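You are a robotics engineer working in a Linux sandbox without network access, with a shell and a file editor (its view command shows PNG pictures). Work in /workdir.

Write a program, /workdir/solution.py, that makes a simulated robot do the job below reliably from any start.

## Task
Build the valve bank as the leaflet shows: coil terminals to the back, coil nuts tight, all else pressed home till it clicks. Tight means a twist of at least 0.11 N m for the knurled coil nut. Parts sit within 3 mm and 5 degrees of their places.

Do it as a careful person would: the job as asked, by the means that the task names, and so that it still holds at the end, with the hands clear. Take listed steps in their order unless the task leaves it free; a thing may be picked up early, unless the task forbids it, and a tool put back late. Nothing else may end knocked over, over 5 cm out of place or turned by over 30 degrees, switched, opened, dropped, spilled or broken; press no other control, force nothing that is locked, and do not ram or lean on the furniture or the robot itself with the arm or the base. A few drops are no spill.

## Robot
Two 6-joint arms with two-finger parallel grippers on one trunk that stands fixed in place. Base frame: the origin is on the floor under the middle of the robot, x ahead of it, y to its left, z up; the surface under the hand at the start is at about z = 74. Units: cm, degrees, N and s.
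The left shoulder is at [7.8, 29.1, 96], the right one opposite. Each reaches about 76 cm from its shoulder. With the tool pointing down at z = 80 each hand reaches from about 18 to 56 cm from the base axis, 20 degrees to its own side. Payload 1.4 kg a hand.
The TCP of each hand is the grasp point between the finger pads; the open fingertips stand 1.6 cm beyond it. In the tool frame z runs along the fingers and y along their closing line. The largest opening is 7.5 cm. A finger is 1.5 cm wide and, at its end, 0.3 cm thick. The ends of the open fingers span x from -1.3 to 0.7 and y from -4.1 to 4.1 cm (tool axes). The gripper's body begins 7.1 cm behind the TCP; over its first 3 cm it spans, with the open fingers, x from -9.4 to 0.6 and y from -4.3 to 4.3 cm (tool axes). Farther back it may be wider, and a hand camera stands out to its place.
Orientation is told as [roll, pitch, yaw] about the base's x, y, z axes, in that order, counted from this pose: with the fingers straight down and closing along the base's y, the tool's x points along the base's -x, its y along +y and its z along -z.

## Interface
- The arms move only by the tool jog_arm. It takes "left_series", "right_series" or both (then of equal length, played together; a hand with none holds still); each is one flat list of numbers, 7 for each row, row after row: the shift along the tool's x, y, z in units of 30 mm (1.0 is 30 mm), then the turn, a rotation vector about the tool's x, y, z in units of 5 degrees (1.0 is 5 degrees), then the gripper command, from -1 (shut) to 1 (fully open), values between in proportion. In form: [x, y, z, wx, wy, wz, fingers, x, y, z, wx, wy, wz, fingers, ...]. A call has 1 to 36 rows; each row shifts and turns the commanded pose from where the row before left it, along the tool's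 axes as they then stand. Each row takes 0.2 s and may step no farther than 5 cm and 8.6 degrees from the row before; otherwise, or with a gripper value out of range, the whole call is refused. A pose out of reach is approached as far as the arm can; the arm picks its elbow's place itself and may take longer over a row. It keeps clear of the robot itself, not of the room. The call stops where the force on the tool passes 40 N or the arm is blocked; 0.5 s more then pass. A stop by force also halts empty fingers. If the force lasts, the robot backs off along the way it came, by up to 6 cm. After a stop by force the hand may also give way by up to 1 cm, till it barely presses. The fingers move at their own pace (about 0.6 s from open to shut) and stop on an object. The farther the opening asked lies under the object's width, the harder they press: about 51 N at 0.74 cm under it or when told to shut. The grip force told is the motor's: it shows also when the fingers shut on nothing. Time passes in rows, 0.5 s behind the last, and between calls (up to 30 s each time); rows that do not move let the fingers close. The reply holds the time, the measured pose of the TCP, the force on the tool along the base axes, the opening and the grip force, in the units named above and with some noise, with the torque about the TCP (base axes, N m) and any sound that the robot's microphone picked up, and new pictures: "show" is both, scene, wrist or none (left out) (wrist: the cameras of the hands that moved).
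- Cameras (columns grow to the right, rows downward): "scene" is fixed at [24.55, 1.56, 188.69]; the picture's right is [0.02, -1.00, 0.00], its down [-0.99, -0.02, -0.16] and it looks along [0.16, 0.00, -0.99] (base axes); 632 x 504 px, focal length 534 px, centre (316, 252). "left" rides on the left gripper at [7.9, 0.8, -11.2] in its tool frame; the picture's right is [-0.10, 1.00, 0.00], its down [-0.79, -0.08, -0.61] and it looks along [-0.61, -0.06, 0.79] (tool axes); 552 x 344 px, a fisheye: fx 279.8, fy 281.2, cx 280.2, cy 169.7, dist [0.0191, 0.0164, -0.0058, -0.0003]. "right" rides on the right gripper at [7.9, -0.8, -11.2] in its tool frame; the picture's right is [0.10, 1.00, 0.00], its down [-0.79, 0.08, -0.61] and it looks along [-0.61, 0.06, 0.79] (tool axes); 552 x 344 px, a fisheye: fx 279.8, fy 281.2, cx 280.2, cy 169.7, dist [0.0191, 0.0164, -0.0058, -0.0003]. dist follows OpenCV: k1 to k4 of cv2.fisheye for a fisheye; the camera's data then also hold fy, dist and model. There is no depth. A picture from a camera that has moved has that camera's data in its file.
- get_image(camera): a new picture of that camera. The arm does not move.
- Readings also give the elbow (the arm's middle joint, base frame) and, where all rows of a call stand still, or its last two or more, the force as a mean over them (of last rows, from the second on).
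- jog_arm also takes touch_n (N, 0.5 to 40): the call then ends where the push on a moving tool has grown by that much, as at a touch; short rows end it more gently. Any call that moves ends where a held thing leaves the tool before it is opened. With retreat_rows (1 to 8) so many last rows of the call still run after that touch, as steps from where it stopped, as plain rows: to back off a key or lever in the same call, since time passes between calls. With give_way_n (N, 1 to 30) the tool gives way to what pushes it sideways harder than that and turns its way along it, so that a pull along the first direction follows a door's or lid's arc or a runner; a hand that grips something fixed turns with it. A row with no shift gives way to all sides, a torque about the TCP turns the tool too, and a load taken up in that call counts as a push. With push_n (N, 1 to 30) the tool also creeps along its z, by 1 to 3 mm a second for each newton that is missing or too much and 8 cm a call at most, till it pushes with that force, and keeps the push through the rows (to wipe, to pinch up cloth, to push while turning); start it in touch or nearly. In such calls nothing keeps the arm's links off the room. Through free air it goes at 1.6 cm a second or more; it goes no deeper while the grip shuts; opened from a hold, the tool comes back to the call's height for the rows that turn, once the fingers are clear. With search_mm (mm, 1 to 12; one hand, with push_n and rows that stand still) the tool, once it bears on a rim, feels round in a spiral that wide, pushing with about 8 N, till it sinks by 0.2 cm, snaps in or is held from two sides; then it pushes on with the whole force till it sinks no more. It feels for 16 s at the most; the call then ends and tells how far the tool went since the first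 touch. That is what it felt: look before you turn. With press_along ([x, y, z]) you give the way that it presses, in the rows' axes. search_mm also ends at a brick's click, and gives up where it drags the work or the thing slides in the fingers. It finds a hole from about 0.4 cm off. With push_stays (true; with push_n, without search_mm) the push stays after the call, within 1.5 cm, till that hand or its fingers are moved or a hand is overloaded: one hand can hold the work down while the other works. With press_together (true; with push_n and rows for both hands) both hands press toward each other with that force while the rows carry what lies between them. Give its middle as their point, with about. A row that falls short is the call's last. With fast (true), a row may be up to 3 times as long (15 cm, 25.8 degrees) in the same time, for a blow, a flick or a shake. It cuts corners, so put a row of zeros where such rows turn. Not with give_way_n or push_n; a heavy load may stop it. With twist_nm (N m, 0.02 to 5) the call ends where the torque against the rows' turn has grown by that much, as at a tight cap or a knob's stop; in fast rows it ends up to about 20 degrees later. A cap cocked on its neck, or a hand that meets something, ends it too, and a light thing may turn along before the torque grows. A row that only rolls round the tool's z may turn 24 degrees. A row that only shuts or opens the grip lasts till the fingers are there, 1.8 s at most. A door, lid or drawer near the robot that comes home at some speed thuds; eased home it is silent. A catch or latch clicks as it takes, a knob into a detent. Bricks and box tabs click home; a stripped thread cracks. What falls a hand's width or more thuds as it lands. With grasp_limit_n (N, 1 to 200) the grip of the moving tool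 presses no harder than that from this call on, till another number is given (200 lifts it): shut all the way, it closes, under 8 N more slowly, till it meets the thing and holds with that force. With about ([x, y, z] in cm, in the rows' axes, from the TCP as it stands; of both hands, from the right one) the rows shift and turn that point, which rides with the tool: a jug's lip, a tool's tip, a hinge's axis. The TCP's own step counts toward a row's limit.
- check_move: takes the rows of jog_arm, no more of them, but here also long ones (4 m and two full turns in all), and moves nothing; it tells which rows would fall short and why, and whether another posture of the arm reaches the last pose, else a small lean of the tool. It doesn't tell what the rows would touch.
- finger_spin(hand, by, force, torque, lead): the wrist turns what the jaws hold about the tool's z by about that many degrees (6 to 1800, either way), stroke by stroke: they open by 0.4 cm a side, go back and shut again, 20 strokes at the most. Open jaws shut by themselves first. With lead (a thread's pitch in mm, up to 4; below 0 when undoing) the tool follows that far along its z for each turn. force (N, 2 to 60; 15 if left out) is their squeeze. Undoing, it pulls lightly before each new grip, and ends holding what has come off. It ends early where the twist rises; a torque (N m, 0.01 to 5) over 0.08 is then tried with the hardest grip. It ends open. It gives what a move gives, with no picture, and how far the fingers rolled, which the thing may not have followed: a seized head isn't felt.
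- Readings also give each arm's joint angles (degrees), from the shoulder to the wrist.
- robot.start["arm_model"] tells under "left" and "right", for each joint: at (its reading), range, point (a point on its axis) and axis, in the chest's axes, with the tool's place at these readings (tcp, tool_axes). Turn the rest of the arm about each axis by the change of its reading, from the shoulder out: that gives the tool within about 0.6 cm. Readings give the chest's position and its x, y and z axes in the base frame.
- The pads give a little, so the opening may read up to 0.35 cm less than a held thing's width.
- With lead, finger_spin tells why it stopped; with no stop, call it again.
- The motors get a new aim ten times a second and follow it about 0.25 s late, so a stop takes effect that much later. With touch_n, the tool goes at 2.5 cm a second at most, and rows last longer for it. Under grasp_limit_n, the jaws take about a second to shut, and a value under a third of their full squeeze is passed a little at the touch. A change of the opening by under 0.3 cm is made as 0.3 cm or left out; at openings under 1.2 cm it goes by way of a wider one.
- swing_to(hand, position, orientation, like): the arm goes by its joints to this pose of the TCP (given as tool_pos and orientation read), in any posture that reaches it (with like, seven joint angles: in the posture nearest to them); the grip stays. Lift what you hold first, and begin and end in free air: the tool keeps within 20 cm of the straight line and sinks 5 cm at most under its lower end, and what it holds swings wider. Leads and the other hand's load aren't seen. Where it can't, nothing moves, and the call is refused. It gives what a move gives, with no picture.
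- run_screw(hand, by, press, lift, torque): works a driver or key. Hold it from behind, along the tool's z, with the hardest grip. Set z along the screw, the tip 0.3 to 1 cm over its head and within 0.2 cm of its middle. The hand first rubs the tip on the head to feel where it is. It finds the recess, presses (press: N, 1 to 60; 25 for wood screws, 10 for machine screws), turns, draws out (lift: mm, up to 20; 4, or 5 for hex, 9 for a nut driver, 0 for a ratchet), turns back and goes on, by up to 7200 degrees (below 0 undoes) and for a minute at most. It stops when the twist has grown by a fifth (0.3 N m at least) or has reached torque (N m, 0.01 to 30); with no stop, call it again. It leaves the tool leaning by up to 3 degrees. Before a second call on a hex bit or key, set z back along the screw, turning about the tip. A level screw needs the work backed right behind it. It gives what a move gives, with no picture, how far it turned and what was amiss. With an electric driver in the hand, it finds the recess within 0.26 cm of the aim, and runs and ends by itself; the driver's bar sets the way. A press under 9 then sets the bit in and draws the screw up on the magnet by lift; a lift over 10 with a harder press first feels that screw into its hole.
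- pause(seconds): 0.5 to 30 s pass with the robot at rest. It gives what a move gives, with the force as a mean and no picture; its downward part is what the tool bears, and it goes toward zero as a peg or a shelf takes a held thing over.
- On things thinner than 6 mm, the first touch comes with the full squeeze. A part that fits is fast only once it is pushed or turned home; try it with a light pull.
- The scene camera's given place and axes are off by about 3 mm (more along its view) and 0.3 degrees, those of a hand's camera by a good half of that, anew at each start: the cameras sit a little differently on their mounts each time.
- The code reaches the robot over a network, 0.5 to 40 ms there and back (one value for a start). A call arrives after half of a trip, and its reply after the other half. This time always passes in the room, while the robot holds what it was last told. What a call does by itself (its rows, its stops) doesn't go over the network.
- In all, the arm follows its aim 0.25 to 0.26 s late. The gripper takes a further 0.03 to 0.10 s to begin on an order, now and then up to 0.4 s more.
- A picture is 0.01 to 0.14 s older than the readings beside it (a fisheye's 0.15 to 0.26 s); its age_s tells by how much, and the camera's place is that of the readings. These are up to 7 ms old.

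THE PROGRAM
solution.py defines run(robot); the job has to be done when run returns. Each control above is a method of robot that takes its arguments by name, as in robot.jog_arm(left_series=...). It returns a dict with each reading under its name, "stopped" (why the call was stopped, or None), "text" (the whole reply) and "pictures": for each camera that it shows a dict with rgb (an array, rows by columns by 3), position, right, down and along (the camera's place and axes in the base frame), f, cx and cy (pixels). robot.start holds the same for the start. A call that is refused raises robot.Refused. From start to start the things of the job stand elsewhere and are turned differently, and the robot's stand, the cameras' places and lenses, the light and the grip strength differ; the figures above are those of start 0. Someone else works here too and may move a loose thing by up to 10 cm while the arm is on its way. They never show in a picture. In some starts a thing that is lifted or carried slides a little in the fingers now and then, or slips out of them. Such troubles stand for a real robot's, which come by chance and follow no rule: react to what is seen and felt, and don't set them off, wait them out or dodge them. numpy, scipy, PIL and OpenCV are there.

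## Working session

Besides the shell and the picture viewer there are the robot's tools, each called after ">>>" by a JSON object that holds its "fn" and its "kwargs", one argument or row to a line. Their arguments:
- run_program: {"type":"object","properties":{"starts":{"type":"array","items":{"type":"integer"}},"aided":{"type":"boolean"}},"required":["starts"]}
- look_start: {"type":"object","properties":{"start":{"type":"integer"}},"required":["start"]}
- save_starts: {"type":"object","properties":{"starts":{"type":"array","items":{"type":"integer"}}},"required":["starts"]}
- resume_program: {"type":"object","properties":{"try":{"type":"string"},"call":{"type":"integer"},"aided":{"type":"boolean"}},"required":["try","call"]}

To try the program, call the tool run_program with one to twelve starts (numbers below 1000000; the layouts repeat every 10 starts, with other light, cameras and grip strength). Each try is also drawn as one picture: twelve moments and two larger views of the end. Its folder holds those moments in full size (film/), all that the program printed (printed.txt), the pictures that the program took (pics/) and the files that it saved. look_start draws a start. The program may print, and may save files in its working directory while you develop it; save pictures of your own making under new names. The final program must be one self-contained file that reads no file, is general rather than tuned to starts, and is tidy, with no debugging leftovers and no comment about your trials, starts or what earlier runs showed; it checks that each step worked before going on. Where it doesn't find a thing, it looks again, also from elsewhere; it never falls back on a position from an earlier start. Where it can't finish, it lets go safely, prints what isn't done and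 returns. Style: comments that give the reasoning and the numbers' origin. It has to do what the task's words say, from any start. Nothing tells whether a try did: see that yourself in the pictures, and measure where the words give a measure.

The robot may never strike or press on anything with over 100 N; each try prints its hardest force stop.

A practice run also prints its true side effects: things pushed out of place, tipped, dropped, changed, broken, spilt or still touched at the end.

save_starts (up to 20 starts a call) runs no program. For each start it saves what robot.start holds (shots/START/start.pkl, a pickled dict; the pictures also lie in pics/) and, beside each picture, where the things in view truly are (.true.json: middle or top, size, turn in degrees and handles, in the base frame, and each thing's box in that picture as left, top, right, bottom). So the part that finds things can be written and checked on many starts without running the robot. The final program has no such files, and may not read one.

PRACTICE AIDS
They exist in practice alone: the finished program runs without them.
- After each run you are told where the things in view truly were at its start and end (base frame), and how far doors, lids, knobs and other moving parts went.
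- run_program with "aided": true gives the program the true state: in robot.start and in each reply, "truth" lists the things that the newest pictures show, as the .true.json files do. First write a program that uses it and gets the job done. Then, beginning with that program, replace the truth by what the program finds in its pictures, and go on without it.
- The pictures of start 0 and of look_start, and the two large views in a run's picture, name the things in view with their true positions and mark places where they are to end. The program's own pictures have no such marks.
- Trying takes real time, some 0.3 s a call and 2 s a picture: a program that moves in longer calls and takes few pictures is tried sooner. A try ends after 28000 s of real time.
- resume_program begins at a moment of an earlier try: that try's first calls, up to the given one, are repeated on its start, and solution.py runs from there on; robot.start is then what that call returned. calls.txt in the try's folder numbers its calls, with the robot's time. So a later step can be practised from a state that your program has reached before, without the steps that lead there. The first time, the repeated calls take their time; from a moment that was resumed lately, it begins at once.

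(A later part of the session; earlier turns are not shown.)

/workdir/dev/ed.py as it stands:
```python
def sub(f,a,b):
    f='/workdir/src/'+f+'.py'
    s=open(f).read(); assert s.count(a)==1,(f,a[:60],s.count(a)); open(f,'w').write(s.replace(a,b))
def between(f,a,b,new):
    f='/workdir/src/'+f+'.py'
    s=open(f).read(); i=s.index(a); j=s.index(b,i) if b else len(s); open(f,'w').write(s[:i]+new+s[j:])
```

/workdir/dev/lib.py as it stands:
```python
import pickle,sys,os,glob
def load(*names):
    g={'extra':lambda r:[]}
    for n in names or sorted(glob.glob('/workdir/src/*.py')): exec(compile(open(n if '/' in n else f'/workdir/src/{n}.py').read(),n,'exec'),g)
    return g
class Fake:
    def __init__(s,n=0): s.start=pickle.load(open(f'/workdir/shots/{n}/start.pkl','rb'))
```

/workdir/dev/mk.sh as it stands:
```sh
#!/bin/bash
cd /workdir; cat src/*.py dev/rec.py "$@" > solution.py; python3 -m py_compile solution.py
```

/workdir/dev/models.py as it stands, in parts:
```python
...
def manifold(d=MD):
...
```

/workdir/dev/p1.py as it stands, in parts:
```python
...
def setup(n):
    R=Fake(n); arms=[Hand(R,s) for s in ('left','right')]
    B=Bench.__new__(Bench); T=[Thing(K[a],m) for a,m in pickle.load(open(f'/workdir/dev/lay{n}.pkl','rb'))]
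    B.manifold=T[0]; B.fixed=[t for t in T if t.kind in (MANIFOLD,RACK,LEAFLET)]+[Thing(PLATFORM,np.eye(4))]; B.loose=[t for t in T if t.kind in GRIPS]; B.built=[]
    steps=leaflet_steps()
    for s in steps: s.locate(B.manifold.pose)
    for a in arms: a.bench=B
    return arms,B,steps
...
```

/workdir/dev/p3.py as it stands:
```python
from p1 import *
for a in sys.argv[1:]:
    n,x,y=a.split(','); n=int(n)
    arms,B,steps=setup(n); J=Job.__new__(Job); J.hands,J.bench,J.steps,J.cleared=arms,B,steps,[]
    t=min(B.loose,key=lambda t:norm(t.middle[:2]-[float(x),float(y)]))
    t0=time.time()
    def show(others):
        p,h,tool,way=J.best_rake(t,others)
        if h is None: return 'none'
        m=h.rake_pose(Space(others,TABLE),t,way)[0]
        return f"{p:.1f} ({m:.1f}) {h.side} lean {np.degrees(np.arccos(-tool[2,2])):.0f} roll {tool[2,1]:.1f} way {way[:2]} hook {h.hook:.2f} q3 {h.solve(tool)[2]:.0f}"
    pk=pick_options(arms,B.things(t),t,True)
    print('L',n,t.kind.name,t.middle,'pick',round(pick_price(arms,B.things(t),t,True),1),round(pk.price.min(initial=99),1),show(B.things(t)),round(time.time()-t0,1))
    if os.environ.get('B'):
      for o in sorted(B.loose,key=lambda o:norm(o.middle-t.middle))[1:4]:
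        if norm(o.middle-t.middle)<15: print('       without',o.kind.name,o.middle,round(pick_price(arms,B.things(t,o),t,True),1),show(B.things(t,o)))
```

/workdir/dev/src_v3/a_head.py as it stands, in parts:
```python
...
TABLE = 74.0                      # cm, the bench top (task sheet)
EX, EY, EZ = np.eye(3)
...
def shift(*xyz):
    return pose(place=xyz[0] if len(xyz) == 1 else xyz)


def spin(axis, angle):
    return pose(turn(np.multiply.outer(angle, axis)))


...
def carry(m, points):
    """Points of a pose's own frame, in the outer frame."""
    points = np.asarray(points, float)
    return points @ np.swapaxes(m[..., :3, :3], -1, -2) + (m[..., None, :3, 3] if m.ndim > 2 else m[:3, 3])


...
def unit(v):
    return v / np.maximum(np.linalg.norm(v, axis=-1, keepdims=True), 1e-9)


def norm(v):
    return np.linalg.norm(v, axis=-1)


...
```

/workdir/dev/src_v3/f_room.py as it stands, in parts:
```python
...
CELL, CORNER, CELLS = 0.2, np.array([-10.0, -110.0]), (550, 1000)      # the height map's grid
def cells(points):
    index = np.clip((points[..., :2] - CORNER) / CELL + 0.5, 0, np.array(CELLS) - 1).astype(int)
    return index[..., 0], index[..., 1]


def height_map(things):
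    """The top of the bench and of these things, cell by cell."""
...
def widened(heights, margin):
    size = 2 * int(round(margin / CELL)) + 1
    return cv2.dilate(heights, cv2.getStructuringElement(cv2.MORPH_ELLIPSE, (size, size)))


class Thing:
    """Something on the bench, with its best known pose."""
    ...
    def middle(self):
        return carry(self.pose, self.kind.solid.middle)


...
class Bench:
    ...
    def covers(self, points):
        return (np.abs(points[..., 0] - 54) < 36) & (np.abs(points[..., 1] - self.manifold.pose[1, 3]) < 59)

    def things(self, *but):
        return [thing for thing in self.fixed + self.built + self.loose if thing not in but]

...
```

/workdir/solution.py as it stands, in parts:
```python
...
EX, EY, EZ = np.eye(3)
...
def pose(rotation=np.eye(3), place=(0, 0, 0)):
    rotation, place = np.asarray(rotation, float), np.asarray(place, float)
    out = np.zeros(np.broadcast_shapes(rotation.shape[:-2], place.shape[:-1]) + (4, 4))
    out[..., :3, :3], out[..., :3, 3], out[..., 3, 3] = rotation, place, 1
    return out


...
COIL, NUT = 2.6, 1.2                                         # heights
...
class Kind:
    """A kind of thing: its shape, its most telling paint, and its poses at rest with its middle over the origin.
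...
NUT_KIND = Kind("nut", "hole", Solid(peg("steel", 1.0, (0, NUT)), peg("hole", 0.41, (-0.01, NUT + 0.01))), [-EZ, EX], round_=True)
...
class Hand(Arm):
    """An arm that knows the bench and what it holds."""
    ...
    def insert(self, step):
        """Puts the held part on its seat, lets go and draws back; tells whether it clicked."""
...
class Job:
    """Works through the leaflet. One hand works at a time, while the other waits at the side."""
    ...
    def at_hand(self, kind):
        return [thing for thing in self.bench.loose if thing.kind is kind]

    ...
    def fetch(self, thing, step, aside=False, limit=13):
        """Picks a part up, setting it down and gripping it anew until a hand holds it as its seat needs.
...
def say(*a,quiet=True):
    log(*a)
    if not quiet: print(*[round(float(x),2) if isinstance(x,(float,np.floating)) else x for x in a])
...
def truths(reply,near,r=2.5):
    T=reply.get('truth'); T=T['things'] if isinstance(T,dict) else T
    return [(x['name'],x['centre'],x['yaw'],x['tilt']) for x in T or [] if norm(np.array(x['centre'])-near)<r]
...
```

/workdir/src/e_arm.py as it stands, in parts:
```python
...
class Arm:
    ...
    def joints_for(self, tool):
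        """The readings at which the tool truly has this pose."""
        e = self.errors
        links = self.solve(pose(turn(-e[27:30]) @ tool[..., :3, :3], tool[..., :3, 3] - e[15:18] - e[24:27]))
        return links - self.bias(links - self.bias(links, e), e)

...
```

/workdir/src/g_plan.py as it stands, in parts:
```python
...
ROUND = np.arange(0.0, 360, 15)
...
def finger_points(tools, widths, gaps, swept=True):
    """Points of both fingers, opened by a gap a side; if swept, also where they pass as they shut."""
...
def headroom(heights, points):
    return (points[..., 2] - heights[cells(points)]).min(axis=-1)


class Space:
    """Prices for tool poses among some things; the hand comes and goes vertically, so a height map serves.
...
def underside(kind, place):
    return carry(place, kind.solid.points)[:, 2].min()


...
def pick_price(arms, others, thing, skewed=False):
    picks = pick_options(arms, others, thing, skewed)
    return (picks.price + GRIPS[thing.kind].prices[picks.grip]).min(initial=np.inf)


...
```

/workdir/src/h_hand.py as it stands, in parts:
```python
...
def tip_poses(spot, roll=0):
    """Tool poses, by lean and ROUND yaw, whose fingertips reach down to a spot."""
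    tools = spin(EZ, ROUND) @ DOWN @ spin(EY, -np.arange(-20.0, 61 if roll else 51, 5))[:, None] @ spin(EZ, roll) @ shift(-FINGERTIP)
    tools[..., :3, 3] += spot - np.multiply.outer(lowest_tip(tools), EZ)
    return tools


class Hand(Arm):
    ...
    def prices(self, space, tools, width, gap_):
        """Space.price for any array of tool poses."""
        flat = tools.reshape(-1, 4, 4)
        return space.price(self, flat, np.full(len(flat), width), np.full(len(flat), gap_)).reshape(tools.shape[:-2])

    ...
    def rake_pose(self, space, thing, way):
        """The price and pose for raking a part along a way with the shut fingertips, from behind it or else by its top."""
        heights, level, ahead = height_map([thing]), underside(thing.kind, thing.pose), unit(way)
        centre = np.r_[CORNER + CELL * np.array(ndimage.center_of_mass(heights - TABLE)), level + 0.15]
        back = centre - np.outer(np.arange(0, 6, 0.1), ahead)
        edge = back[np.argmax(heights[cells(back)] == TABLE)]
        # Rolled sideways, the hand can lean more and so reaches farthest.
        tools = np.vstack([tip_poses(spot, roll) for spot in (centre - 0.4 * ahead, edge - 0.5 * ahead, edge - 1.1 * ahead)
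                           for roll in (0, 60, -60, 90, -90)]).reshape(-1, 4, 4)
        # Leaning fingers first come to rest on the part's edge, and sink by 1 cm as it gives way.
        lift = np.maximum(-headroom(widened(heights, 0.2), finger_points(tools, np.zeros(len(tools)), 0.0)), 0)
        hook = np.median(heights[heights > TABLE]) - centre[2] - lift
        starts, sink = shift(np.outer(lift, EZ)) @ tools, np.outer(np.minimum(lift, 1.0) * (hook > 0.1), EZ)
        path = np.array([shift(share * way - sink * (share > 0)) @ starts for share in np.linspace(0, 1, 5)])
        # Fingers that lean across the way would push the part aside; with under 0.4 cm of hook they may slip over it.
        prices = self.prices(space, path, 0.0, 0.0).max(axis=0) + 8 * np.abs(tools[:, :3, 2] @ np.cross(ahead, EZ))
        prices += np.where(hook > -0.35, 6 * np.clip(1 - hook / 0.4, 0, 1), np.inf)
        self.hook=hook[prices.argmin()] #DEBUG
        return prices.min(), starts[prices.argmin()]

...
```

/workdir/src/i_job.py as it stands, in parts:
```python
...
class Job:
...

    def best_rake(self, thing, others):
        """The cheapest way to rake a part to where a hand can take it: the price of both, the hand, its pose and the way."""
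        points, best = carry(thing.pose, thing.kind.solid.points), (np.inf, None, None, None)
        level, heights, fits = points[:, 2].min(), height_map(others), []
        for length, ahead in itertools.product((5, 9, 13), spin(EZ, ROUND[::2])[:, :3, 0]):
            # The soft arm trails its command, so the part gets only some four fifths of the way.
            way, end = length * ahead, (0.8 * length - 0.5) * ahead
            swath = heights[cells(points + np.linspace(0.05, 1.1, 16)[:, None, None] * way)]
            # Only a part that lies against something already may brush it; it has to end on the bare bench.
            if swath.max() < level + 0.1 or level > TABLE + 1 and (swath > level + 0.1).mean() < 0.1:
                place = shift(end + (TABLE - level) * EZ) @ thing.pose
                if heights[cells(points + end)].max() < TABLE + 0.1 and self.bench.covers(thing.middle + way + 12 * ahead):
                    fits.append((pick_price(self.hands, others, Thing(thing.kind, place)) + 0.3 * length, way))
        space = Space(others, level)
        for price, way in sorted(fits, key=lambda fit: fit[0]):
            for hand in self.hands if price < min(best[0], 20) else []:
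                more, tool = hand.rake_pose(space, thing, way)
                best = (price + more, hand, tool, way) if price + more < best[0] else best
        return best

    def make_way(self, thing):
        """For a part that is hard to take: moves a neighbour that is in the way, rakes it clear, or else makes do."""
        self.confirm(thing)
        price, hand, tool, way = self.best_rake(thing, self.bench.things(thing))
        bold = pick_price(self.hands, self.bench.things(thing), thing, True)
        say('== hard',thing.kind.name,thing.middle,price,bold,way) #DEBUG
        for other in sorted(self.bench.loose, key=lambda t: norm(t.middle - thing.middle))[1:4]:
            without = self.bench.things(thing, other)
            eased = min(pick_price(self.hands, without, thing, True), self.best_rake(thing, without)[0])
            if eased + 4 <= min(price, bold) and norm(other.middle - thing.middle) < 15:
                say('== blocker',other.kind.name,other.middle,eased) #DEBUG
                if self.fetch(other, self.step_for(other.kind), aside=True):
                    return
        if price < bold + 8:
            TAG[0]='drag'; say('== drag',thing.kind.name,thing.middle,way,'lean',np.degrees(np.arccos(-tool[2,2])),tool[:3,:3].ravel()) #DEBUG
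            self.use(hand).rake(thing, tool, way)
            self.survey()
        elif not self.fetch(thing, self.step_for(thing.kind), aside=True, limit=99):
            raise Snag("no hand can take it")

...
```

View /workdir/runs/023_start9/pics/000_scene.png

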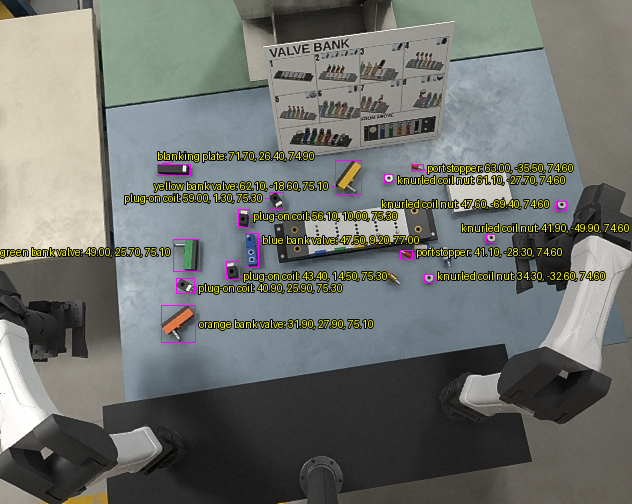

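```bash
cd /workdir; cat > /tmp/e3.py <<'EOF'
from ed import *
between('i_job','    def best_rake(','    def make_way(','''    def best_rake(self, thing, others):
        """The cheapest way to rake a part to where a hand can take it: the price of both, the hand, its pose and the way."""
        points, best = carry(thing.pose, thing.kind.solid.points), (35.0, None, None, None)
        level, heights, ways = points[:, 2].min(), height_map(others), []
        for length, ahead in itertools.product((5, 9, 13, 18), spin(EZ, ROUND[::2])[:, :3, 0]):
            # The soft arm trails its command, so the part gets only some four fifths of the way.
            way, end = length * ahead, (0.8 * length - 0.5) * ahead
            swath = heights[cells(points + np.linspace(0.05, 1.1, 16)[:, None, None] * way)] > level + 0.1
            # A part on the bank may brush what stands there, but it has to end on the bare bench, far from the edge.
            if (swath.mean() <= 0.1 * (level > TABLE + 1) and heights[cells(points + end)].max() < TABLE + 0.1
                    and self.bench.covers(thing.middle + way + 12 * ahead)):
                there = Thing(thing.kind, shift(end + (TABLE - level) * EZ) @ thing.pose)
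                # Where it still cannot be taken, getting it nearer to a shoulder is progress too.
                nearer = max(min(norm((there.middle - hand.base)[:2]) for hand in self.hands) - 36, 16)
                ways.append((min(pick_price(self.hands, others, there), nearer) + 0.3 * length, way))
        space = Space(others, level)
        for (price, way), hand in itertools.product(sorted(ways, key=lambda w: w[0]), self.hands):
            if price + 1 < best[0] and norm((thing.middle - hand.base)[:2]) < 76:
                more, tool = hand.rake_pose(space, thing, way)
                best = (price + more, hand, tool, way) if price + more < best[0] else best
        return best

''')
sub('i_job','''        if price < bold + 8:
''','''        if hand and price < bold + 8:
''')
sub('h_hand','''for spot in (centre - 0.4 * ahead, edge - 0.5 * ahead, edge - 1.1 * ahead)
                           for roll in (0, 60, -60, 90, -90)])''','''for spot in (centre - 0.4 * ahead, edge - 0.6 * ahead, edge - 1.1 * ahead)
                           for roll in (0, 60, -60, 90, -90)])''')
sub('h_hand','6 * np.clip(1 - hook / 0.4, 0, 1)','9 * np.clip(1 - hook / 0.4, 0, 1)')
EOF
PYTHONPATH=dev python3 /tmp/e3.py; cd dev;  export OMP_NUM_THREADS=1 OPENBLAS_NUM_THREADS=1; (B=1 python3 p3.py  1,67,-2 7,69,-57 9,72,26  > /tmp/a.txt & B=1 python3 p3.py   8,68,7 8,70,-56 > /tmp/b.txt; wait); cat /tmp/a.txt /tmp/b.txt
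```

```text
L 1 plate [66.7 -2.6 74.9] pick inf 99.0 19.8 (9.2) right lean 40 roll 0.6 way [-4.5  7.8] hook 0.47 q3 44 3.1
       without nut [67.2 -9.1 74.6] inf 19.8 (9.2) right lean 40 roll 0.6 way [-4.5  7.8] hook 0.47 q3 44
L 7 stopper [ 69.  -57.4  74.6] pick inf 99.0 15.0 (8.8) right lean 50 roll 0.7 way [-7.8  4.5] hook 0.07 q3 44 7.4
L 9 plate [72.5 26.3 74.9] pick inf 99.0 16.5 (0.6) left lean 50 roll 0.7 way [-15.6   9. ] hook 0.39 q3 55 4.3
L 8 plate [68.3  6.7 74.9] pick inf 99.0 25.7 (9.7) left lean 45 roll 0.6 way [-11.3  -6.5] hook 0.48 q3 49 3.4
       without coil [61.2 11.5 75.3] inf 25.7 (9.7) left lean 45 roll 0.6 way [-11.3  -6.5] hook 0.48 q3 49
       without coil [57.4  6.8 75.3] inf 20.7 (4.6) left lean 40 roll -0.6 way [-11.3  -6.5] hook 0.54 q3 46
       without blue valve [63.6 20.4 75.1] inf 25.7 (9.7) left lean 45 roll 0.6 way [-11.3  -6.5] hook 0.48 q3 49
L 8 nut [ 70.3 -55.9  74.6] pick inf 99.0 15.6 (8.9) right lean 50 roll 0.8 way [-7.8  4.5] hook 0.06 q3 50 5.3
       without stopper [ 63.3 -55.7  74.6] inf 14.6 (8.9) right lean 50 roll 0.8 way [-7.8  4.5] hook 0.06 q3 50
```

```bash
cd /workdir/dev; cat > p5.py <<'EOF'
from p1 import *
np.set_printoptions(precision=1,suppress=True,linewidth=200)
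arms,B,steps=setup(8); self=arms[1]
thing=min(B.loose,key=lambda t:norm(t.middle[:2]-[70,-56])); others=[o for o in B.things(thing)]; space=Space(others,TABLE); way=np.array([-7.8,4.5,0])
heights, level, ahead = height_map([thing]), underside(thing.kind, thing.pose), unit(way)
centre = np.r_[CORNER + CELL * np.array(ndimage.center_of_mass(heights - TABLE)), level + 0.15]
back = centre - np.outer(np.arange(0, 6, 0.1), ahead)
edge = back[np.argmax(heights[cells(back)] == TABLE)]
print(centre,edge,self.base)
for b in (0.6,1.1,1.6):
  for roll in (0,45,-45,60,-60,90,-90):
    T=tip_poses(edge-b*ahead,roll); tools=T.reshape(-1,4,4)
    lift = np.maximum(-headroom(widened(heights, 0.2), finger_points(tools, np.zeros(len(tools)), 0.0)), 0)
    hook = np.median(heights[heights > TABLE]) - centre[2] - lift
    starts, sink = shift(np.outer(lift, EZ)) @ tools, np.outer(np.minimum(lift, 1.0) * (hook > 0.1), EZ)
    path = np.array([shift(share * way - sink * (share > 0)) @ starts for share in np.linspace(0, 1, 5)])
    pp=self.prices(space, path, 0.0, 0.0); lat=8 * np.abs(tools[:, :3, 2] @ np.cross(ahead, EZ))
    p=pp.max(axis=0)+lat
    for i in np.argsort(p)[:2]:
        if p[i]<99: print(b,roll,'lean',-20+5*(i//24),'yaw',15*(i%24),pp[:,i],round(lat[i],1),'hook',round(hook[i],2),self.joints_for(starts[i]))
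EOF
python3 p5.py
```

```text
[ 70.3 -55.9  74.1] [ 71.2 -56.4  74.1] [  6. -30.  96.]
0.6 60 lean 50 yaw 330 [3.9 0.3 0.9 0.9 0.9] 0.0 hook 0.1 [-24.3  80.   37.9  10.6  -4.3  63.6]
0.6 60 lean 55 yaw 330 [1.4 0.9 3.9 3.9 3.9] 0.0 hook 0.04 [-24.2  76.2  49.8  -2.5  -4.7  63.3]
0.6 -60 lean 55 yaw 345 [1.4 3.9 3.9 3.9 3.9] 1.7 hook 0.04 [-19.8  76.3  49.6  -2.4   4.  -62.8]
0.6 -60 lean 50 yaw 345 [4.2 0.3 0.9 0.9 0.9] 1.6 hook 0.1 [-19.7  80.2  37.5  10.7   3.6 -63.1]
0.6 90 lean 50 yaw 330 [1.3 0.8 0.8 0.8 0.8] 0.0 hook 0.06 [-24.8  76.6  49.8   2.2  -4.   93.3]
0.6 90 lean 50 yaw 315 [1.4 1.  1.  1.1 1.1] 1.6 hook 0.06 [-20.9  76.1  50.2   4.8 -18.2 106. ]
0.6 -90 lean 50 yaw 0 [0.6 0.9 0.9 0.9 0.8] 3.1 hook -0.23 [ -23.1   75.6   50.6    4.7   17.5 -105.4]
0.6 -90 lean 45 yaw 0 [2.4 0.4 0.3 0.2 0.2] 2.8 hook -0.21 [ -22.7   78.9   39.7   17.2   15.8 -106.5]
1.1 -90 lean 50 yaw 0 [1.7 0.9 0.9 0.9 0.9] 3.1 hook 0.06 [ -23.2   77.7   46.7    6.4   17.6 -105.4]
```

```bash
cd /workdir; cat > dev/e30.py <<'EOF'

_place=Job.place; _sl=Hand.see_loose; FLIP=[0]
def see_loose(self,picture,thing,reach):
    before=thing.pose.copy(); ok=_sl(self,picture,thing,reach)
    if ok and thing.kind is NUT_KIND and FLIP[0]==1 and before[:3,2]@thing.pose[:3,2]<0:
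        thing.pose=thing.pose@shift(0,0,NUT/2)@spin(EX,180)@shift(0,0,-NUT/2)
    return ok
Hand.see_loose=see_loose
def place(self,step):
    m=self.bench.manifold.pose[:3,3]
    if step.kind is NUT_KIND and m[0]<50 and m[1]>-5 and not FLIP[0]:
        FLIP[0]=1
        k=Kind("nut","hole",NUT_KIND.solid,[-EZ,EX,EZ],round_=True); NUT_KIND.downs,NUT_KIND.rests=k.downs,k.rests
        t=min(self.at_hand(NUT_KIND),key=lambda t:norm(t.middle-step.seat[:3,3]))
        t.pose=t.pose@shift(0,0,NUT/2)@spin(EX,180)@shift(0,0,-NUT/2); say('FLIP',t.middle)
        hand=self.fetch(t,step); FLIP[0]=2
        say('FLIPPED',truths(hand.reply,hand.tool[:3,3],3))
        NUT_KIND.downs,NUT_KIND.rests=k.downs[:2],k.rests[:2]
        return hand,hand.insert(step)
    return _place(self,step)
Job.place=place
EOF
dev/mk.sh dev/e30.py; python3 dev/undef.py solution.py
```

```text
undefined set()
unknown self attrs {'STEP'}
unused set()
```

>>> {"fn": "run_program", "kwargs": {
  "starts": [0,1,8,9],
  "aided": true
}}

```text
start 0: the program ran to its end; ended at 4786 s after 2773 calls; force stops 0; side effects: none; picture: runs/024_start0/film.png
truly, at the start (base frame, cm): plug-on coil middle [54.5, 43.7, 75.3], turned -101.0 degrees; plug-on coil middle [45.0, 22.2, 75.3], turned -78.0 degrees; plug-on coil middle [60.7, 27.3, 75.3], turned -62.0 degrees; plug-on coil middle [64.7, 11.2, 75.3], turned -83.0 degrees; blue bank valve middle [48.6, 28.3, 77.0], turned -121.0 degrees; green bank valve middle [33.7, 29.9, 75.1], turned -97.0 degrees; yellow bank valve middle [63.0, 2.0, 75.1], turned 174.0 degrees; orange bank valve middle [72.4, 33.0, 75.1], turned 80.0 degrees; knurled coil nut middle [37.4, -34.8, 74.6], turned -1.0 degrees; knurled coil nut middle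 [27.3, -31.9, 74.6], turned -37.0 degrees; knurled coil nut middle [59.4, -18.8, 74.6], turned 147.0 degrees; knurled coil nut middle [42.9, -46.8, 74.6], turned -130.0 degrees; blanking plate middle [43.7, 40.4, 74.9], turned 51.0 degrees; port stopper middle [39.0, -30.4, 74.6], turned -105.0 degrees; port stopper middle [62.7, -32.1, 74.6], turned 152.0 degrees; push-in gauge middle [33.8, -27.3, 76.1], turned 105.0 degrees
truly, at the end (base frame, cm): plug-on coil middle [51.5, -2.0, 81.8], turned -90.0 degrees; plug-on coil middle [51.6, 7.5, 81.7], turned -93.0 degrees; plug-on coil middle [51.5, 2.7, 81.8], turned -90.0 degrees; plug-on coil middle [51.6, -6.8, 81.7], turned -90.0 degrees; blue bank valve middle [48.5, 7.6, 80.6], turned -91.0 degrees; green bank valve middle [48.5, 2.7, 80.7], turned -91.0 degrees; yellow bank valve middle [48.5, -2.0, 80.7], turned -90.0 degrees; orange bank valve middle [48.5, -6.8, 80.6], turned -90.0 degrees; knurled coil nut middle [50.8, 2.6, 83.7], turned 46.0 degrees; knurled coil nut middle [27.4, -32.2, 75.0], turned -88.0 degrees; knurled coil nut middle [50.9, 7.6, 83.6], turned -43.0 degrees; knurled coil nut middle [50.8, -2.0, 83.7], turned 40.0 degrees; blanking plate middle [48.5, -11.6, 78.5], turned -90.0 degrees; port stopper middle [45.8, -2.0, 80.8], turned 156.0 degrees; port stopper middle [45.8, -6.8, 80.8], turned 153.0 degrees; push-in gauge middle [50.5, 13.0, 78.3], turned 66.0 degrees
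blue valve: the part slipped out of the fingers
blue valve: the part is not where it was
coil on the green valve: a finger has landed on something
coil on the yellow valve: the part slipped out of the fingers
nut on the blue valve: the part does not find its seat
nut on the blue valve: the part is not where it was
nut on the blue valve: the part is not where it was
nut on the blue valve: the part is not where it was
nut on the blue valve: the part is not where it was
nut on the blue valve: the part is not where it was
nut on the blue valve: the part is not where it was
nut on the blue valve: the part is not where it was
nut on the green valve: the part is not where it was
nut on the yellow valve: the fingers missed the part
nut on the orange valve: the part is not where it was
nut on the orange valve: the part is not where it was
nut on the orange valve: the fingers missed the part
nut on the orange valve: the part is not where it was
nut on the orange valve: the part is not where it was
nut on the orange valve: the part is not where it was
nut on the orange valve: the part is not where it was
nut on the orange valve: the part is not where it was
stopper in the yellow valve: the part is not where it was
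back silencer: the part sits askew in the fingers
nut on the blue valve: the part is not where it was
nut on the orange valve: the part is not where it was
nut on the orange valve: the part is not where it was
nut on the orange valve: the part is not where it was
nut on the orange valve: the part is not where it was
Not done: nut on the orange valve

start 1: the program ran to its end; ended at 3953 s after 2310 calls; force stops 0; side effects: none; picture: runs/024_start1/film.png
truly, at the start (base frame, cm): plug-on coil middle [51.1, 37.2, 75.3], turned -59.0 degrees; plug-on coil middle [49.6, 23.0, 75.3], turned -101.0 degrees; plug-on coil middle [51.2, 27.8, 75.3], turned -88.0 degrees; plug-on coil middle [57.3, 27.7, 75.3], turned -87.0 degrees; blue bank valve middle [38.6, 20.8, 77.0], turned -72.0 degrees; green bank valve middle [43.5, 48.5, 75.1], turned -34.0 degrees; yellow bank valve middle [66.5, 14.7, 75.1], turned -155.0 degrees; orange bank valve middle [57.2, 50.7, 75.1], turned 97.0 degrees; knurled coil nut middle [37.1, -31.8, 74.6], turned -110.0 degrees; knurled coil nut middle [42.1, -5.5, 74.6], turned 158.0 degrees; knurled coil nut middle [29.0, -10.7, 74.6], turned 91.0 degrees; knurled coil nut middle [67.6, -9.3, 74.6], turned 73.0 degrees; blanking plate middle [67.2, -2.7, 74.9], turned -137.0 degrees; port stopper middle [37.6, -46.0, 74.6], turned -17.0 degrees; port stopper middle [50.9, -27.1, 74.6], turned 141.0 degrees; push-in gauge middle [42.8, -16.8, 76.1], turned -178.0 degrees
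truly, at the end (base frame, cm): plug-on coil middle [56.6, -6.7, 81.7], turned -91.0 degrees; plug-on coil middle [56.6, 7.6, 81.7], turned -92.0 degrees; plug-on coil middle [56.6, -2.1, 81.7], turned -93.0 degrees; plug-on coil middle [56.5, 2.8, 81.7], turned -91.0 degrees; blue bank valve middle [53.5, 7.6, 80.7], turned -90.0 degrees; green bank valve middle [53.5, 2.8, 80.7], turned -90.0 degrees; yellow bank valve middle [53.5, -2.0, 80.6], turned -91.0 degrees; orange bank valve middle [53.5, -6.8, 80.6], turned -90.0 degrees; knurled coil nut middle [55.9, -2.0, 83.6], turned -66.0 degrees; knurled coil nut middle [56.0, 7.6, 83.6], turned -148.0 degrees; knurled coil nut middle [55.9, 2.8, 83.6], turned -91.0 degrees; knurled coil nut middle [66.8, -10.4, 75.1], turned 138.0 degrees; blanking plate middle [53.5, -11.6, 78.5], turned -90.0 degrees; port stopper middle [50.8, -6.8, 80.8], turned 167.0 degrees; port stopper middle [50.8, -2.0, 80.8], turned -148.0 degrees; push-in gauge middle [55.5, 13.0, 78.3], turned -169.0 degrees
green valve: the fingers missed the part
nut on the yellow valve: the part is not where it was
nut on the yellow valve: the part is not where it was
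nut on the yellow valve: the part is not where it was
nut on the yellow valve: the part is not where it was
nut on the orange valve: the part is not where it was
nut on the orange valve: the part is not where it was
nut on the orange valve: the part is not where it was
nut on the orange valve: the part is not where it was
nut on the orange valve: the part is not where it was
nut on the orange valve: the part is not where it was
nut on the orange valve: the part is not where it was
nut on the orange valve: the part is not where it was
stopper in the yellow valve: the part is not where it was
nut on the orange valve: the part is not where it was
nut on the orange valve: the part is not where it was
nut on the orange valve: the part is not where it was
nut on the orange valve: the part is not where it was
Not done: nut on the orange valve

start 8: the program ran to its end; ended at 2965 s after 1769 calls; force stops 0; side effects: none; picture: runs/024_start8/film.png
truly, at the start (base frame, cm): plug-on coil middle [44.2, 21.0, 75.3], turned 136.0 degrees; plug-on coil middle [49.8, 13.5, 75.3], turned 78.0 degrees; plug-on coil middle [61.6, 12.0, 75.3], turned -91.0 degrees; plug-on coil middle [57.8, 7.3, 75.3], turned -83.0 degrees; blue bank valve middle [64.1, 21.0, 75.1], turned -26.0 degrees; green bank valve middle [45.8, 34.8, 75.1], turned 166.0 degrees; yellow bank valve middle [30.7, -6.7, 75.1], turned -76.0 degrees; orange bank valve middle [29.0, 29.4, 75.1], turned -15.0 degrees; knurled coil nut middle [39.0, -17.9, 74.6], turned 80.0 degrees; knurled coil nut middle [39.6, -64.1, 74.6], turned 138.0 degrees; knurled coil nut middle [40.0, -28.2, 74.6], turned -110.0 degrees; knurled coil nut middle [70.7, -55.9, 74.6], turned -69.0 degrees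; blanking plate middle [68.9, 7.2, 74.9], turned 176.0 degrees; port stopper middle [55.1, -63.4, 74.6], turned -9.0 degrees; port stopper middle [63.6, -55.7, 74.6], turned -21.0 degrees; push-in gauge middle [58.3, -33.3, 76.1], turned 57.0 degrees
truly, at the end (base frame, cm): plug-on coil middle [51.6, -21.8, 81.7], turned -90.0 degrees; plug-on coil middle [51.5, -17.0, 81.7], turned -90.0 degrees; plug-on coil middle [51.5, -12.2, 81.7], turned -90.0 degrees; plug-on coil middle [51.6, -7.4, 81.7], turned -91.0 degrees; blue bank valve middle [48.5, -7.4, 80.6], turned -90.0 degrees; green bank valve middle [48.5, -12.2, 80.6], turned -90.0 degrees; yellow bank valve middle [48.5, -17.0, 80.6], turned -90.0 degrees; orange bank valve middle [48.5, -21.8, 80.6], turned -90.0 degrees; knurled coil nut middle [50.9, -7.4, 83.6], turned -138.0 degrees; knurled coil nut middle [50.9, -17.0, 83.6], turned -73.0 degrees; knurled coil nut middle [50.9, -12.3, 83.6], turned -8.0 degrees; knurled coil nut middle [70.7, -55.9, 74.6], turned -69.0 degrees; blanking plate middle [48.5, -26.6, 78.5], turned -90.0 degrees; port stopper middle [45.8, -21.8, 80.8], turned -96.0 degrees; port stopper middle [45.8, -17.0, 80.8], turned 139.0 degrees; push-in gauge middle [50.5, -2.0, 78.3], turned 65.0 degrees
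blue valve: a finger has landed on something
blue valve: out of reach
blue valve: out of reach
blue valve: out of reach
orange valve: the fingers missed the part
coil on the orange valve: the part slipped out of the fingers
nut on the orange valve: out of reach
nut on the orange valve: out of reach
nut on the orange valve: out of reach
nut on the orange valve: out of reach
nut on the orange valve: out of reach
nut on the orange valve: out of reach
nut on the orange valve: out of reach
nut on the orange valve: out of reach
nut on the orange valve: out of reach
nut on the orange valve: out of reach
nut on the orange valve: out of reach
nut on the orange valve: out of reach
Not done: nut on the orange valve

start 9: the program ran to its end; ended at 3220 s after 2033 calls; force stops 0; side effects: none; picture: runs/024_start9/film.png
truly, at the start (base frame, cm): plug-on coil middle [40.9, 25.9, 75.3], turned 143.0 degrees; plug-on coil middle [43.4, 14.5, 75.3], turned -87.0 degrees; plug-on coil middle [56.1, 10.0, 75.3], turned -106.0 degrees; plug-on coil middle [59.0, 1.3, 75.3], turned 114.0 degrees; blue bank valve middle [47.5, 9.2, 77.0], turned -91.0 degrees; green bank valve middle [49.0, 25.7, 75.1], turned -93.0 degrees; yellow bank valve middle [62.1, -18.6, 75.1], turned 51.0 degrees; orange bank valve middle [31.9, 27.9, 75.1], turned 35.0 degrees; knurled coil nut middle [34.3, -32.6, 74.6], turned -53.0 degrees; knurled coil nut middle [61.1, -27.7, 74.6], turned 146.0 degrees; knurled coil nut middle [41.9, -49.9, 74.6], turned -129.0 degrees; knurled coil nut middle [47.6, -69.4, 74.6], turned 30.0 degrees; blanking plate middle [71.7, 26.4, 74.9], turned -10.0 degrees; port stopper middle [63.0, -35.5, 74.6], turned -116.0 degrees; port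 stopper middle [41.1, -28.3, 74.6], turned 53.0 degrees; push-in gauge middle [36.5, -58.0, 76.1], turned -126.0 degrees
truly, at the end (base frame, cm): plug-on coil middle [51.6, -21.8, 81.7], turned -91.0 degrees; plug-on coil middle [51.5, -17.0, 81.8], turned -90.0 degrees; plug-on coil middle [51.6, -12.1, 81.7], turned -89.0 degrees; plug-on coil middle [51.6, -7.5, 81.7], turned -90.0 degrees; blue bank valve middle [48.5, -7.4, 80.6], turned -90.0 degrees; green bank valve middle [48.5, -12.2, 80.6], turned -90.0 degrees; yellow bank valve middle [48.5, -17.0, 80.7], turned -90.0 degrees; orange bank valve middle [48.5, -21.8, 80.6], turned -90.0 degrees; knurled coil nut middle [50.9, -12.1, 83.6], turned 44.0 degrees; knurled coil nut middle [50.9, -7.5, 83.6], turned -101.0 degrees; knurled coil nut middle [50.9, -17.0, 83.6], turned 21.0 degrees; knurled coil nut middle [50.9, -21.8, 83.6], turned -146.0 degrees; blanking plate middle [48.5, -26.6, 78.5], turned -90.0 degrees; port stopper middle [45.8, -21.8, 80.8], turned -108.0 degrees; port stopper middle [45.8, -17.0, 80.8], turned -110.0 degrees; push-in gauge middle [50.5, -2.0, 78.3], turned -98.0 degrees
nut on the orange valve: the part is not where it was
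The valve bank is built.
```

```bash
cd /workdir; python3 dev/st.py 024; grep -n "FLIP" runs/024_start0/log.txt; cat dev/lg.sh
```

```text
## 024_start0
pre: | blue: R43 L30 <slipped out of> <is not where i> drag L10! | green: L-30 L20! | yellow: L-30 L20s! | orange: L50 R-30 R20! | plate: L0 R20! | coil blue: L10+ | coil green: R30 R-40 <a finger has l> L20+ | coil yellow: L30 <slipped out of> L30+ | coil orange: R50 R20+ | nut blue: R20 R50 R-30xxxxx <does not find > <is not where i> <is not where i> <is not where i> drag <is not where i> <is not where i> <is not where i> <is not where i> | nut green: blk <is not where i> R30+(19) | nut yellow: R30 <fingers missed> R20+(14) | nut orange: <is not where i> <is not where i> L-50 <fingers missed> <is not where i> <is not where i> <is not where i> <is not where i> <is not where i> | stopper yellow: blk <is not where i> R10 R50+t | stopper orange: R30 R40! | back silencer: R30 R-30 <sits askew in > R-30! | front silencer: R0 R-30! | gauge: L40! | nipple: R-30+t drag <is not where i> L20+(13) <is not where i> <is not where i> <is not where i> <is not where i>
## 024_start1
pre: | blue: drag drag drag L40 R45 L20! | green: L-30 <fingers missed> L40 L20! | yellow: L40 L40 R30! | orange: L50 R20! | plate: R20! | coil blue: L30+ | coil green: L30+ | coil yellow: L40+ | coil orange: L50+ | nut blue: L30+(14) | nut green: L30+(16) | nut yellow: drag <is not where i> <is not where i> <is not where i> <is not where i> R30+(16) | nut orange: drag <is not where i> <is not where i> <is not where i> <is not where i> <is not where i> <is not where i> <is not where i> <is not where i> | stopper yellow: <is not where i> R10 L50+tt | stopper orange: R40+tt | back silencer: R-30s! | front silencer: R40 R-30! | gauge: L30! | nipple: R-30+tt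 <is not where i> <is not where i> <is not where i> drag <is not where i>
## 024_start8
pre: | blue: blk L40 drag <a finger has l> L36 <out of reach> <out of reach> <out of reach> R10s! | green: L0 L40 R20s! | yellow: L40 R20s! | orange: L20 <fingers missed> R50s+t | plate: R10! | coil blue: L40+ | coil green: L40+ | coil yellow: L0 R10+ | coil orange: L0 <slipped out of> L0 R10+ | nut blue: R20+(14) | nut green: R20+(12) | nut yellow: R10+(12) | nut orange: <out of reach> <out of reach> <out of reach> <out of reach> <out of reach> <out of reach> <out of reach> <out of reach> | stopper yellow: R40! | stopper orange: R40! | back silencer: R20 R-30+t | front silencer: R10 R-30! | gauge: R20! | nipple: R10 R-30! <out of reach> <out of reach> <out of reach> <out of reach>
## 024_start9
pre: | blue: drag drag R30 L30s! | green: L40 R20! | yellow: R30 R20! | orange: L0 R50 R20! | plate: L0 R10! | coil blue: R20s+ | coil green: L20 R10+ | coil yellow: R30+ | coil orange: L0 R10+ | nut blue: R20+(12) | nut green: R10+(12) | nut yellow: R10+(12) | nut orange: <is not where i> R30+(12) | stopper yellow: R40s+tt | stopper orange: R-30 R50! | back silencer: R9 R-30s! | front silencer: R10 R-30! | gauge: R20! | nipple: R10 R-30+t
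1207:FLIP [ 58.99 -19.25  74.61]
1276:FLIPPED [('knurled coil nut', [36.7, -7.2, 75.1], 2.0, 89)]
#!/bin/bash
# lg.sh RUN 'from' 'to' [grep -v pattern]
sed -n "/===== $2/,/===== ${3:-zzz}/p" /workdir/runs/$1/log.txt | grep -v "${4:-poise\|pulse\|obs \|held \|look \|found \|fitted\|press [0-9]}" | sed 's/; the commanded pose is now the measured one//; s/  */ /g' | cut -c1-${W:-190}
```

```bash
cd /workdir; sed -n 1205,1290p runs/024_start0/log.txt | grep -v "poise\|pulse\|lower" | cut -c1-170 | sed 's/  */ /g'
```

```text
 off coil on the orange valve [-0.04 0.01 0.02 -0.17 -0.5 0.13] [([51.6, -6.8, 81.7], -90.0, 0)]
===== nut on the blue valve 1349.6 1463.7 981
FLIP [ 58.99 -19.25 74.61]
 pick nut R [ 58.99 -19.25 74.61] lean 20.0 yaw 15.0 w 2.05 $ 0.12 64.32 False False
 look 131 pick nut 1471.9
 obs 1 20.7 reach 13 share 0.92 104 [ 0.04 -0.16 -0.03 -0.1 -0.02 0.17]
 rest 0 14.49 2.81 0.67 87
 rest 2 10.14 1.97 0.67 87
 rest 1 7.9 1.5 0.43 87
 find nut [-0.31 -0.15 0. ] 0
 obs 1 1.2 reach 17 share 0.64 115 [-0.21 -0.1 -0.03 -0. 0.06 0.06]
 pick nut R [ 58.78 -19.36 74.61] lean 20.0 yaw 7.4 w 2.05 $ 0.11 64.31 False False
 look 132 pick nut 1476.3
 obs 1 1.2 reach 19 share 0.7 121 [-0. 0.08 -0.05 0.01 0.04 -0.1 ]
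 touch True 0.1 -0.21
 grasp nut width 1.95 2.05 51.0 [ 0.09 0.09 0.28 -0.12 -0.37 -0.23]
 look 133 pick nut 1484.6
 held 0 0.0 0.61 96 [ 0.29 0.04 0. -0.08 0.48 0. ]
 look 134 put 1493.6
 held 0 0.0 0.59 95 [-0. 0. 0. -0.02 -0.32 0. ]
 pick nut R [36.2 -7.61 74.61] lean 50.0 yaw -28.1 w 2.05 $ 2.48 38.55 False False
 look 135 pick nut 1505.7
 obs 1 20.7 reach 7 share 0.72 448 [-0.1 0.04 0.05 -0.13 0.03 0.07]
 rest 0 6.61 0.75 0.71 100
 rest 2 4.62 0.52 0.7 102
 find nut [-0.15 0.15 0. ] 0
 obs 1 1.2 reach 19 share 0.69 125 [-0.19 0.14 -0.01 0. -0.02 -0. ]
 pick nut R [36.01 -7.47 74.61] lean 50.0 yaw -21.88 w 2.05 $ 2.48 38.55 False False
 look 136 pick nut 1510.0
 obs 1 1.2 reach 21 share 0.68 123 [-0.15 -0.02 -0. -0.01 0.02 -0. ]
 touch True 0.04 -0.01
 grasp nut width 1.95 2.05 51.8 [-0.06 0.24 0.04 0.07 -0.35 0.44]
 look 137 pick nut 1519.3
 held 0 0.0 0.1 69 [-0.15 0.06 -0.02 -0.07 -0.17 0. ]
 held 12 0.0 0.54 80 [ 0.26 -0.13 0.02 4.41 10.91 -0.02]
 look 138 put 1528.5
 held 0 0.0 0.61 81 [-0.01 0.03 -0.05 0.2 0.01 -0. ]
 pick nut R [36.33 -7.23 75. ] lean -30.0 yaw 89.84 w 2.05 $ 1.88 6.86 True False
 look 139 pick nut 1547.5
 obs 1 20.7 reach 8 share 0.87 268 [-0.05 0.05 -0.01 -0.07 0.02 0.26]
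 rest 1 3.74 1.53 0.51 49
 find nut [ 0.15 -0.46 0. ] 1
 obs 1 1.2 reach 15 share 0.5 64 [ 0.2 -0.35 -0.01 0.01 -0.01 0.49]
 pick nut R [36.53 -7.58 75. ] lean -30.0 yaw 90.48 w 2.05 $ 1.79 6.77 True False
 look 140 pick nut 1551.8
 obs 1 1.2 reach 18 share 0.57 77 [ 0.01 -0.03 -0.01 0. -0. 0.11]
 touch True 0.21 -0.02
 grasp nut width 1.95 2.05 51.2 [ 0.17 0.13 0.19 0.08 -0.15 -0.27]
 look 141 pick nut 1559.1
 held 0 0.0 0.7 66 [-0. -0.08 -0. 0.04 0. -0. ]
FLIPPED [('knurled coil nut', [36.7, -7.2, 75.1], 2.0, 89)]
 look 142 pick nut 1569.4
 obs 1 20.7 reach 11 share 0.96 88 [-0.01 -0.01 -0.02 -0.05 0.16 -0.08]
 obs 2 5.0 reach 8 share 0.78 266 [ 0.01 -0.07 0.04 0.04 -0.13 0.08]
 held 0 0.0 0.44 66 [ 0. 0. -0.03 0.11 -0.08 0. ]
 look 143 pick nut 1575.4
 obs 1 20.7 reach 6 share 0.85 149 [ 0.06 -0. 0.01 0.05 -0. 0.02]
 obs 2 5.0 reach 6 share 0.83 291 [-0.01 0.03 -0.01 0.23 0.03 0.16]
 held 0 0.0 0.83 62 [ 0. 0. -0.24 0.11 0.05 0. ]
```

```bash
cd /workdir; sed -n 1290,1560p runs/024_start0/log.txt | grep -v "poise\|pulse\|lower\|obs \|held \|press [0-9]" | cut -c1-170 | sed 's/  */ /g' | head -120
```

```text
 entry 1 [ 0.02 0.06 0.67 0.04 -0.71 -0.04]
 pull 1.38 [ 0.86 0.34 1.38 0.84 -1.85 -22.14] [0.0, 0.4, -2.7]
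 pressed nut on the blue valve False False [ 0.86 0.34 1.38 0.84 -1.85 -22.14]
 look 144 pick nut 1593.9
 look 145 pick nut 1604.7
 look 146 pick nut 1608.5
 entry 2 [-0.01 0.04 0.83 0.37 -0.37 -0.01]
 pull 1.54 [ 1.35 1.77 2.59 5.81 -2.46 -26.81] [1.2, 1.5, -1.4]
 pressed nut on the blue valve False False [ 1.35 1.77 2.59 5.81 -2.46 -26.81]
 look 147 pick nut 1630.2
 look 148 pick nut 1639.1
 look 149 pick nut 1642.8
 entry 2 [ 0.14 0.17 0.53 -1.3 0.35 -1.63]
 pull 1.63 [ 1.9 1.17 4.75 6.62 -3.65 -29.2 ] [1.1, 2.6, -1.5]
 pressed nut on the blue valve False False [ 1.9 1.17 4.75 6.62 -3.65 -29.2 ]
 look 150 pick nut 1664.9
 look 151 pick nut 1671.7
 entry 1 [-0.14 -0.16 0.53 -0.48 0.02 -0.42]
 pull 2.95 [ 1.64 1.97 3.36 8.5 -3.96 -27.65] [1.1, 3.8, -1.3]
 pressed nut on the blue valve False False [ 1.64 1.97 3.36 8.5 -3.96 -27.65]
 look 152 pick nut 1693.0
 look 153 pick nut 1700.8
 look 154 pick nut 1704.8
 entry 2 [ 0.21 0.36 0.94 -1.77 0.13 -1.81]
 pull 1.63 [ 1.02 0.55 3.36 1.85 -2.64 -28.78] [0.2, 0.4, -2.5]
 pressed nut on the blue valve False False [ 1.02 0.55 3.36 1.85 -2.64 -28.78]
SNAG nut on the blue valve Snag('the part does not find its seat') ['attempt', '<lambda>', 'place', 'insert']
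 look 155 pick nut 1731.4
 look 156 survey
 found rack [ 53.59 -35.15 75. ] 2.59 0
 found gauge [ 33.49 -27.4 76.09] 1.92 0
 found silencer [ 60.79 -38.02 74.88] 2.06 0
 found silencer [ 63.26 -26.04 74.88] 1.7 0
 found nipple [ 42.23 -25.59 74.87] 2.22 0
 found nut [ 36.94 -34.99 74.61] 2.92 0
 found nut [ 42.34 -46.99 74.61] 2.52 0
 found nut [ 26.89 -32.15 74.61] 2.75 0
 found nut [47.89 -0.06 78.11] 1.36 0
 found stopper [ 62.22 -32.45 74.63] 2.8 0
 found stopper [ 38.59 -30.6 74.63] 2.76 0
 later silencer [ 60.8 -38.02 74.88] 7.78
 later silencer [ 63.22 -26.03 74.88] 1.75
== early nut [47.89 -0.06 78.11]
 look 157 confirm nut 1765.3
 look 158 confirm nut 1770.7
SNAG nut on the blue valve Snag('the part is not where it was') ['place', 'bring_forward', 'make_way', 'confirm']
 look 159 survey
 found rack [ 53.59 -35.15 75. ] 2.6 0
 found gauge [ 33.49 -27.4 76.09] 1.94 0
 found silencer [ 60.79 -38.02 74.88] 2.06 0
 found silencer [ 63.29 -26.04 74.88] 1.7 0
 found nipple [ 42.23 -25.59 74.87] 2.27 0
 found nut [ 36.94 -34.99 74.61] 3.06 0
 found nut [ 42.34 -46.99 74.61] 2.54 0
 found nut [ 26.89 -32.15 74.61] 2.73 0
 found nut [47.87 -4.99 78.11] 1.29 0
 found stopper [ 62.22 -32.45 74.63] 2.86 0
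 found stopper [ 38.59 -30.6 74.63] 2.78 0
 later silencer [ 60.8 -38.02 74.88] 7.79
 later silencer [ 63.23 -26.03 74.88] 1.75
== early nut [47.87 -4.99 78.11]
 look 160 confirm nut 1795.9
 look 161 confirm nut 1801.0
SNAG nut on the blue valve Snag('the part is not where it was') ['place', 'bring_forward', 'make_way', 'confirm']
 look 162 survey
 found rack [ 53.59 -35.15 75. ] 2.59 0
 found gauge [ 33.49 -27.4 76.09] 1.97 0
 found silencer [ 60.79 -38.02 74.88] 2.13 0
 found silencer [ 63.26 -26.04 74.88] 1.77 0
 found nipple [ 42.23 -25.59 74.87] 2.42 0
 found nut [ 36.94 -34.99 74.61] 3.02 0
 found nut [ 26.89 -32.15 74.61] 2.87 0
 found nut [ 42.34 -46.99 74.61] 2.42 0
 found nut [49.25 4.77 78.11] 1.25 0
 found stopper [ 62.22 -32.45 74.63] 2.8 0
 found stopper [ 38.59 -30.6 74.63] 2.76 0
 later silencer [ 60.8 -38.02 74.88] 7.78
 later silencer [ 63.22 -26.03 74.88] 1.75
== early nut [49.25 4.77 78.11]
 look 163 confirm nut 1826.2
 look 164 confirm nut 1831.3
 rest 0 6.42 1.17 0.04 40
 rest 1 5.14 0.91 0.08 46
 find nut [-0.77 0. 0. ] 0
SNAG nut on the blue valve Snag('the part is not where it was') ['place', 'bring_forward', 'make_way', 'confirm']
 look 165 survey
 found rack [ 53.59 -35.15 75. ] 2.58 0
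 found gauge [ 33.49 -27.4 76.09] 1.87 0
 found silencer [ 60.79 -38.02 74.88] 2.02 0
 found silencer [ 63.26 -26.04 74.88] 1.62 0
 found nipple [ 42.19 -25.55 74.87] 2.24 0
 found nut [ 36.94 -34.99 74.61] 2.97 0
 found nut [ 42.34 -46.99 74.61] 2.52 0
 found nut [ 26.89 -32.15 74.61] 2.49 0
 found nut [44.77 -0.03 78.5 ] 1.05 1
 found stopper [ 62.22 -32.45 74.63] 2.92 0
 found stopper [ 38.59 -30.6 74.63] 2.7 0
 later silencer [ 60.79 -38.02 74.88] 7.79
 later silencer [ 63.22 -26.03 74.88] 1.75
== early nut [44.74 -0.05 78.5 ]
 look 166 confirm nut 1860.1
 rest 0 3.81 0.69 0.26 41
 rest 1 2.28 0.44 0.51 41
 find nut [-0.77 -0.46 -0. ] 1
== hard nut [44.47 -0.53 78.5 ] 7.39 inf [-5. 0. 0.]
== drag nut [44.47 -0.53 78.5 ] [-5. 0. 0.] lean 25.0 [-0.91 0. 0.42 0. 1. 0. -0.42 0. -0.91]
 look 167 drag 1909.7
 drag [-5. 0. 0.] [-0.12 -0.09 -0.38 -0.12 0.46 0.09] [-4.9, 3.9, 3.6]
 dragged [-4.93 0.5 -1.28 1.54 -0.2 0.83] [4.4, -4.1, -0.8] 
 look 168 survey
 found rack [ 53.59 -35.15 75. ] 2.6 0
 found gauge [ 33.49 -27.4 76.09] 1.94 0
 found silencer [ 60.79 -38.02 74.88] 1.98 0
 found silencer [ 63.26 -26.04 74.88] 1.65 0
 found nipple [ 42.23 -25.59 74.87] 2.36 0
 found nut [ 26.89 -32.15 74.61] 2.83 0
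 found nut [ 36.94 -34.99 74.61] 2.85 0
 found nut [ 42.34 -46.99 74.61] 2.5 0
 found nut [45.17 4.77 78.11] 1.26 0
 found stopper [ 62.22 -32.45 74.63] 2.83 0
```

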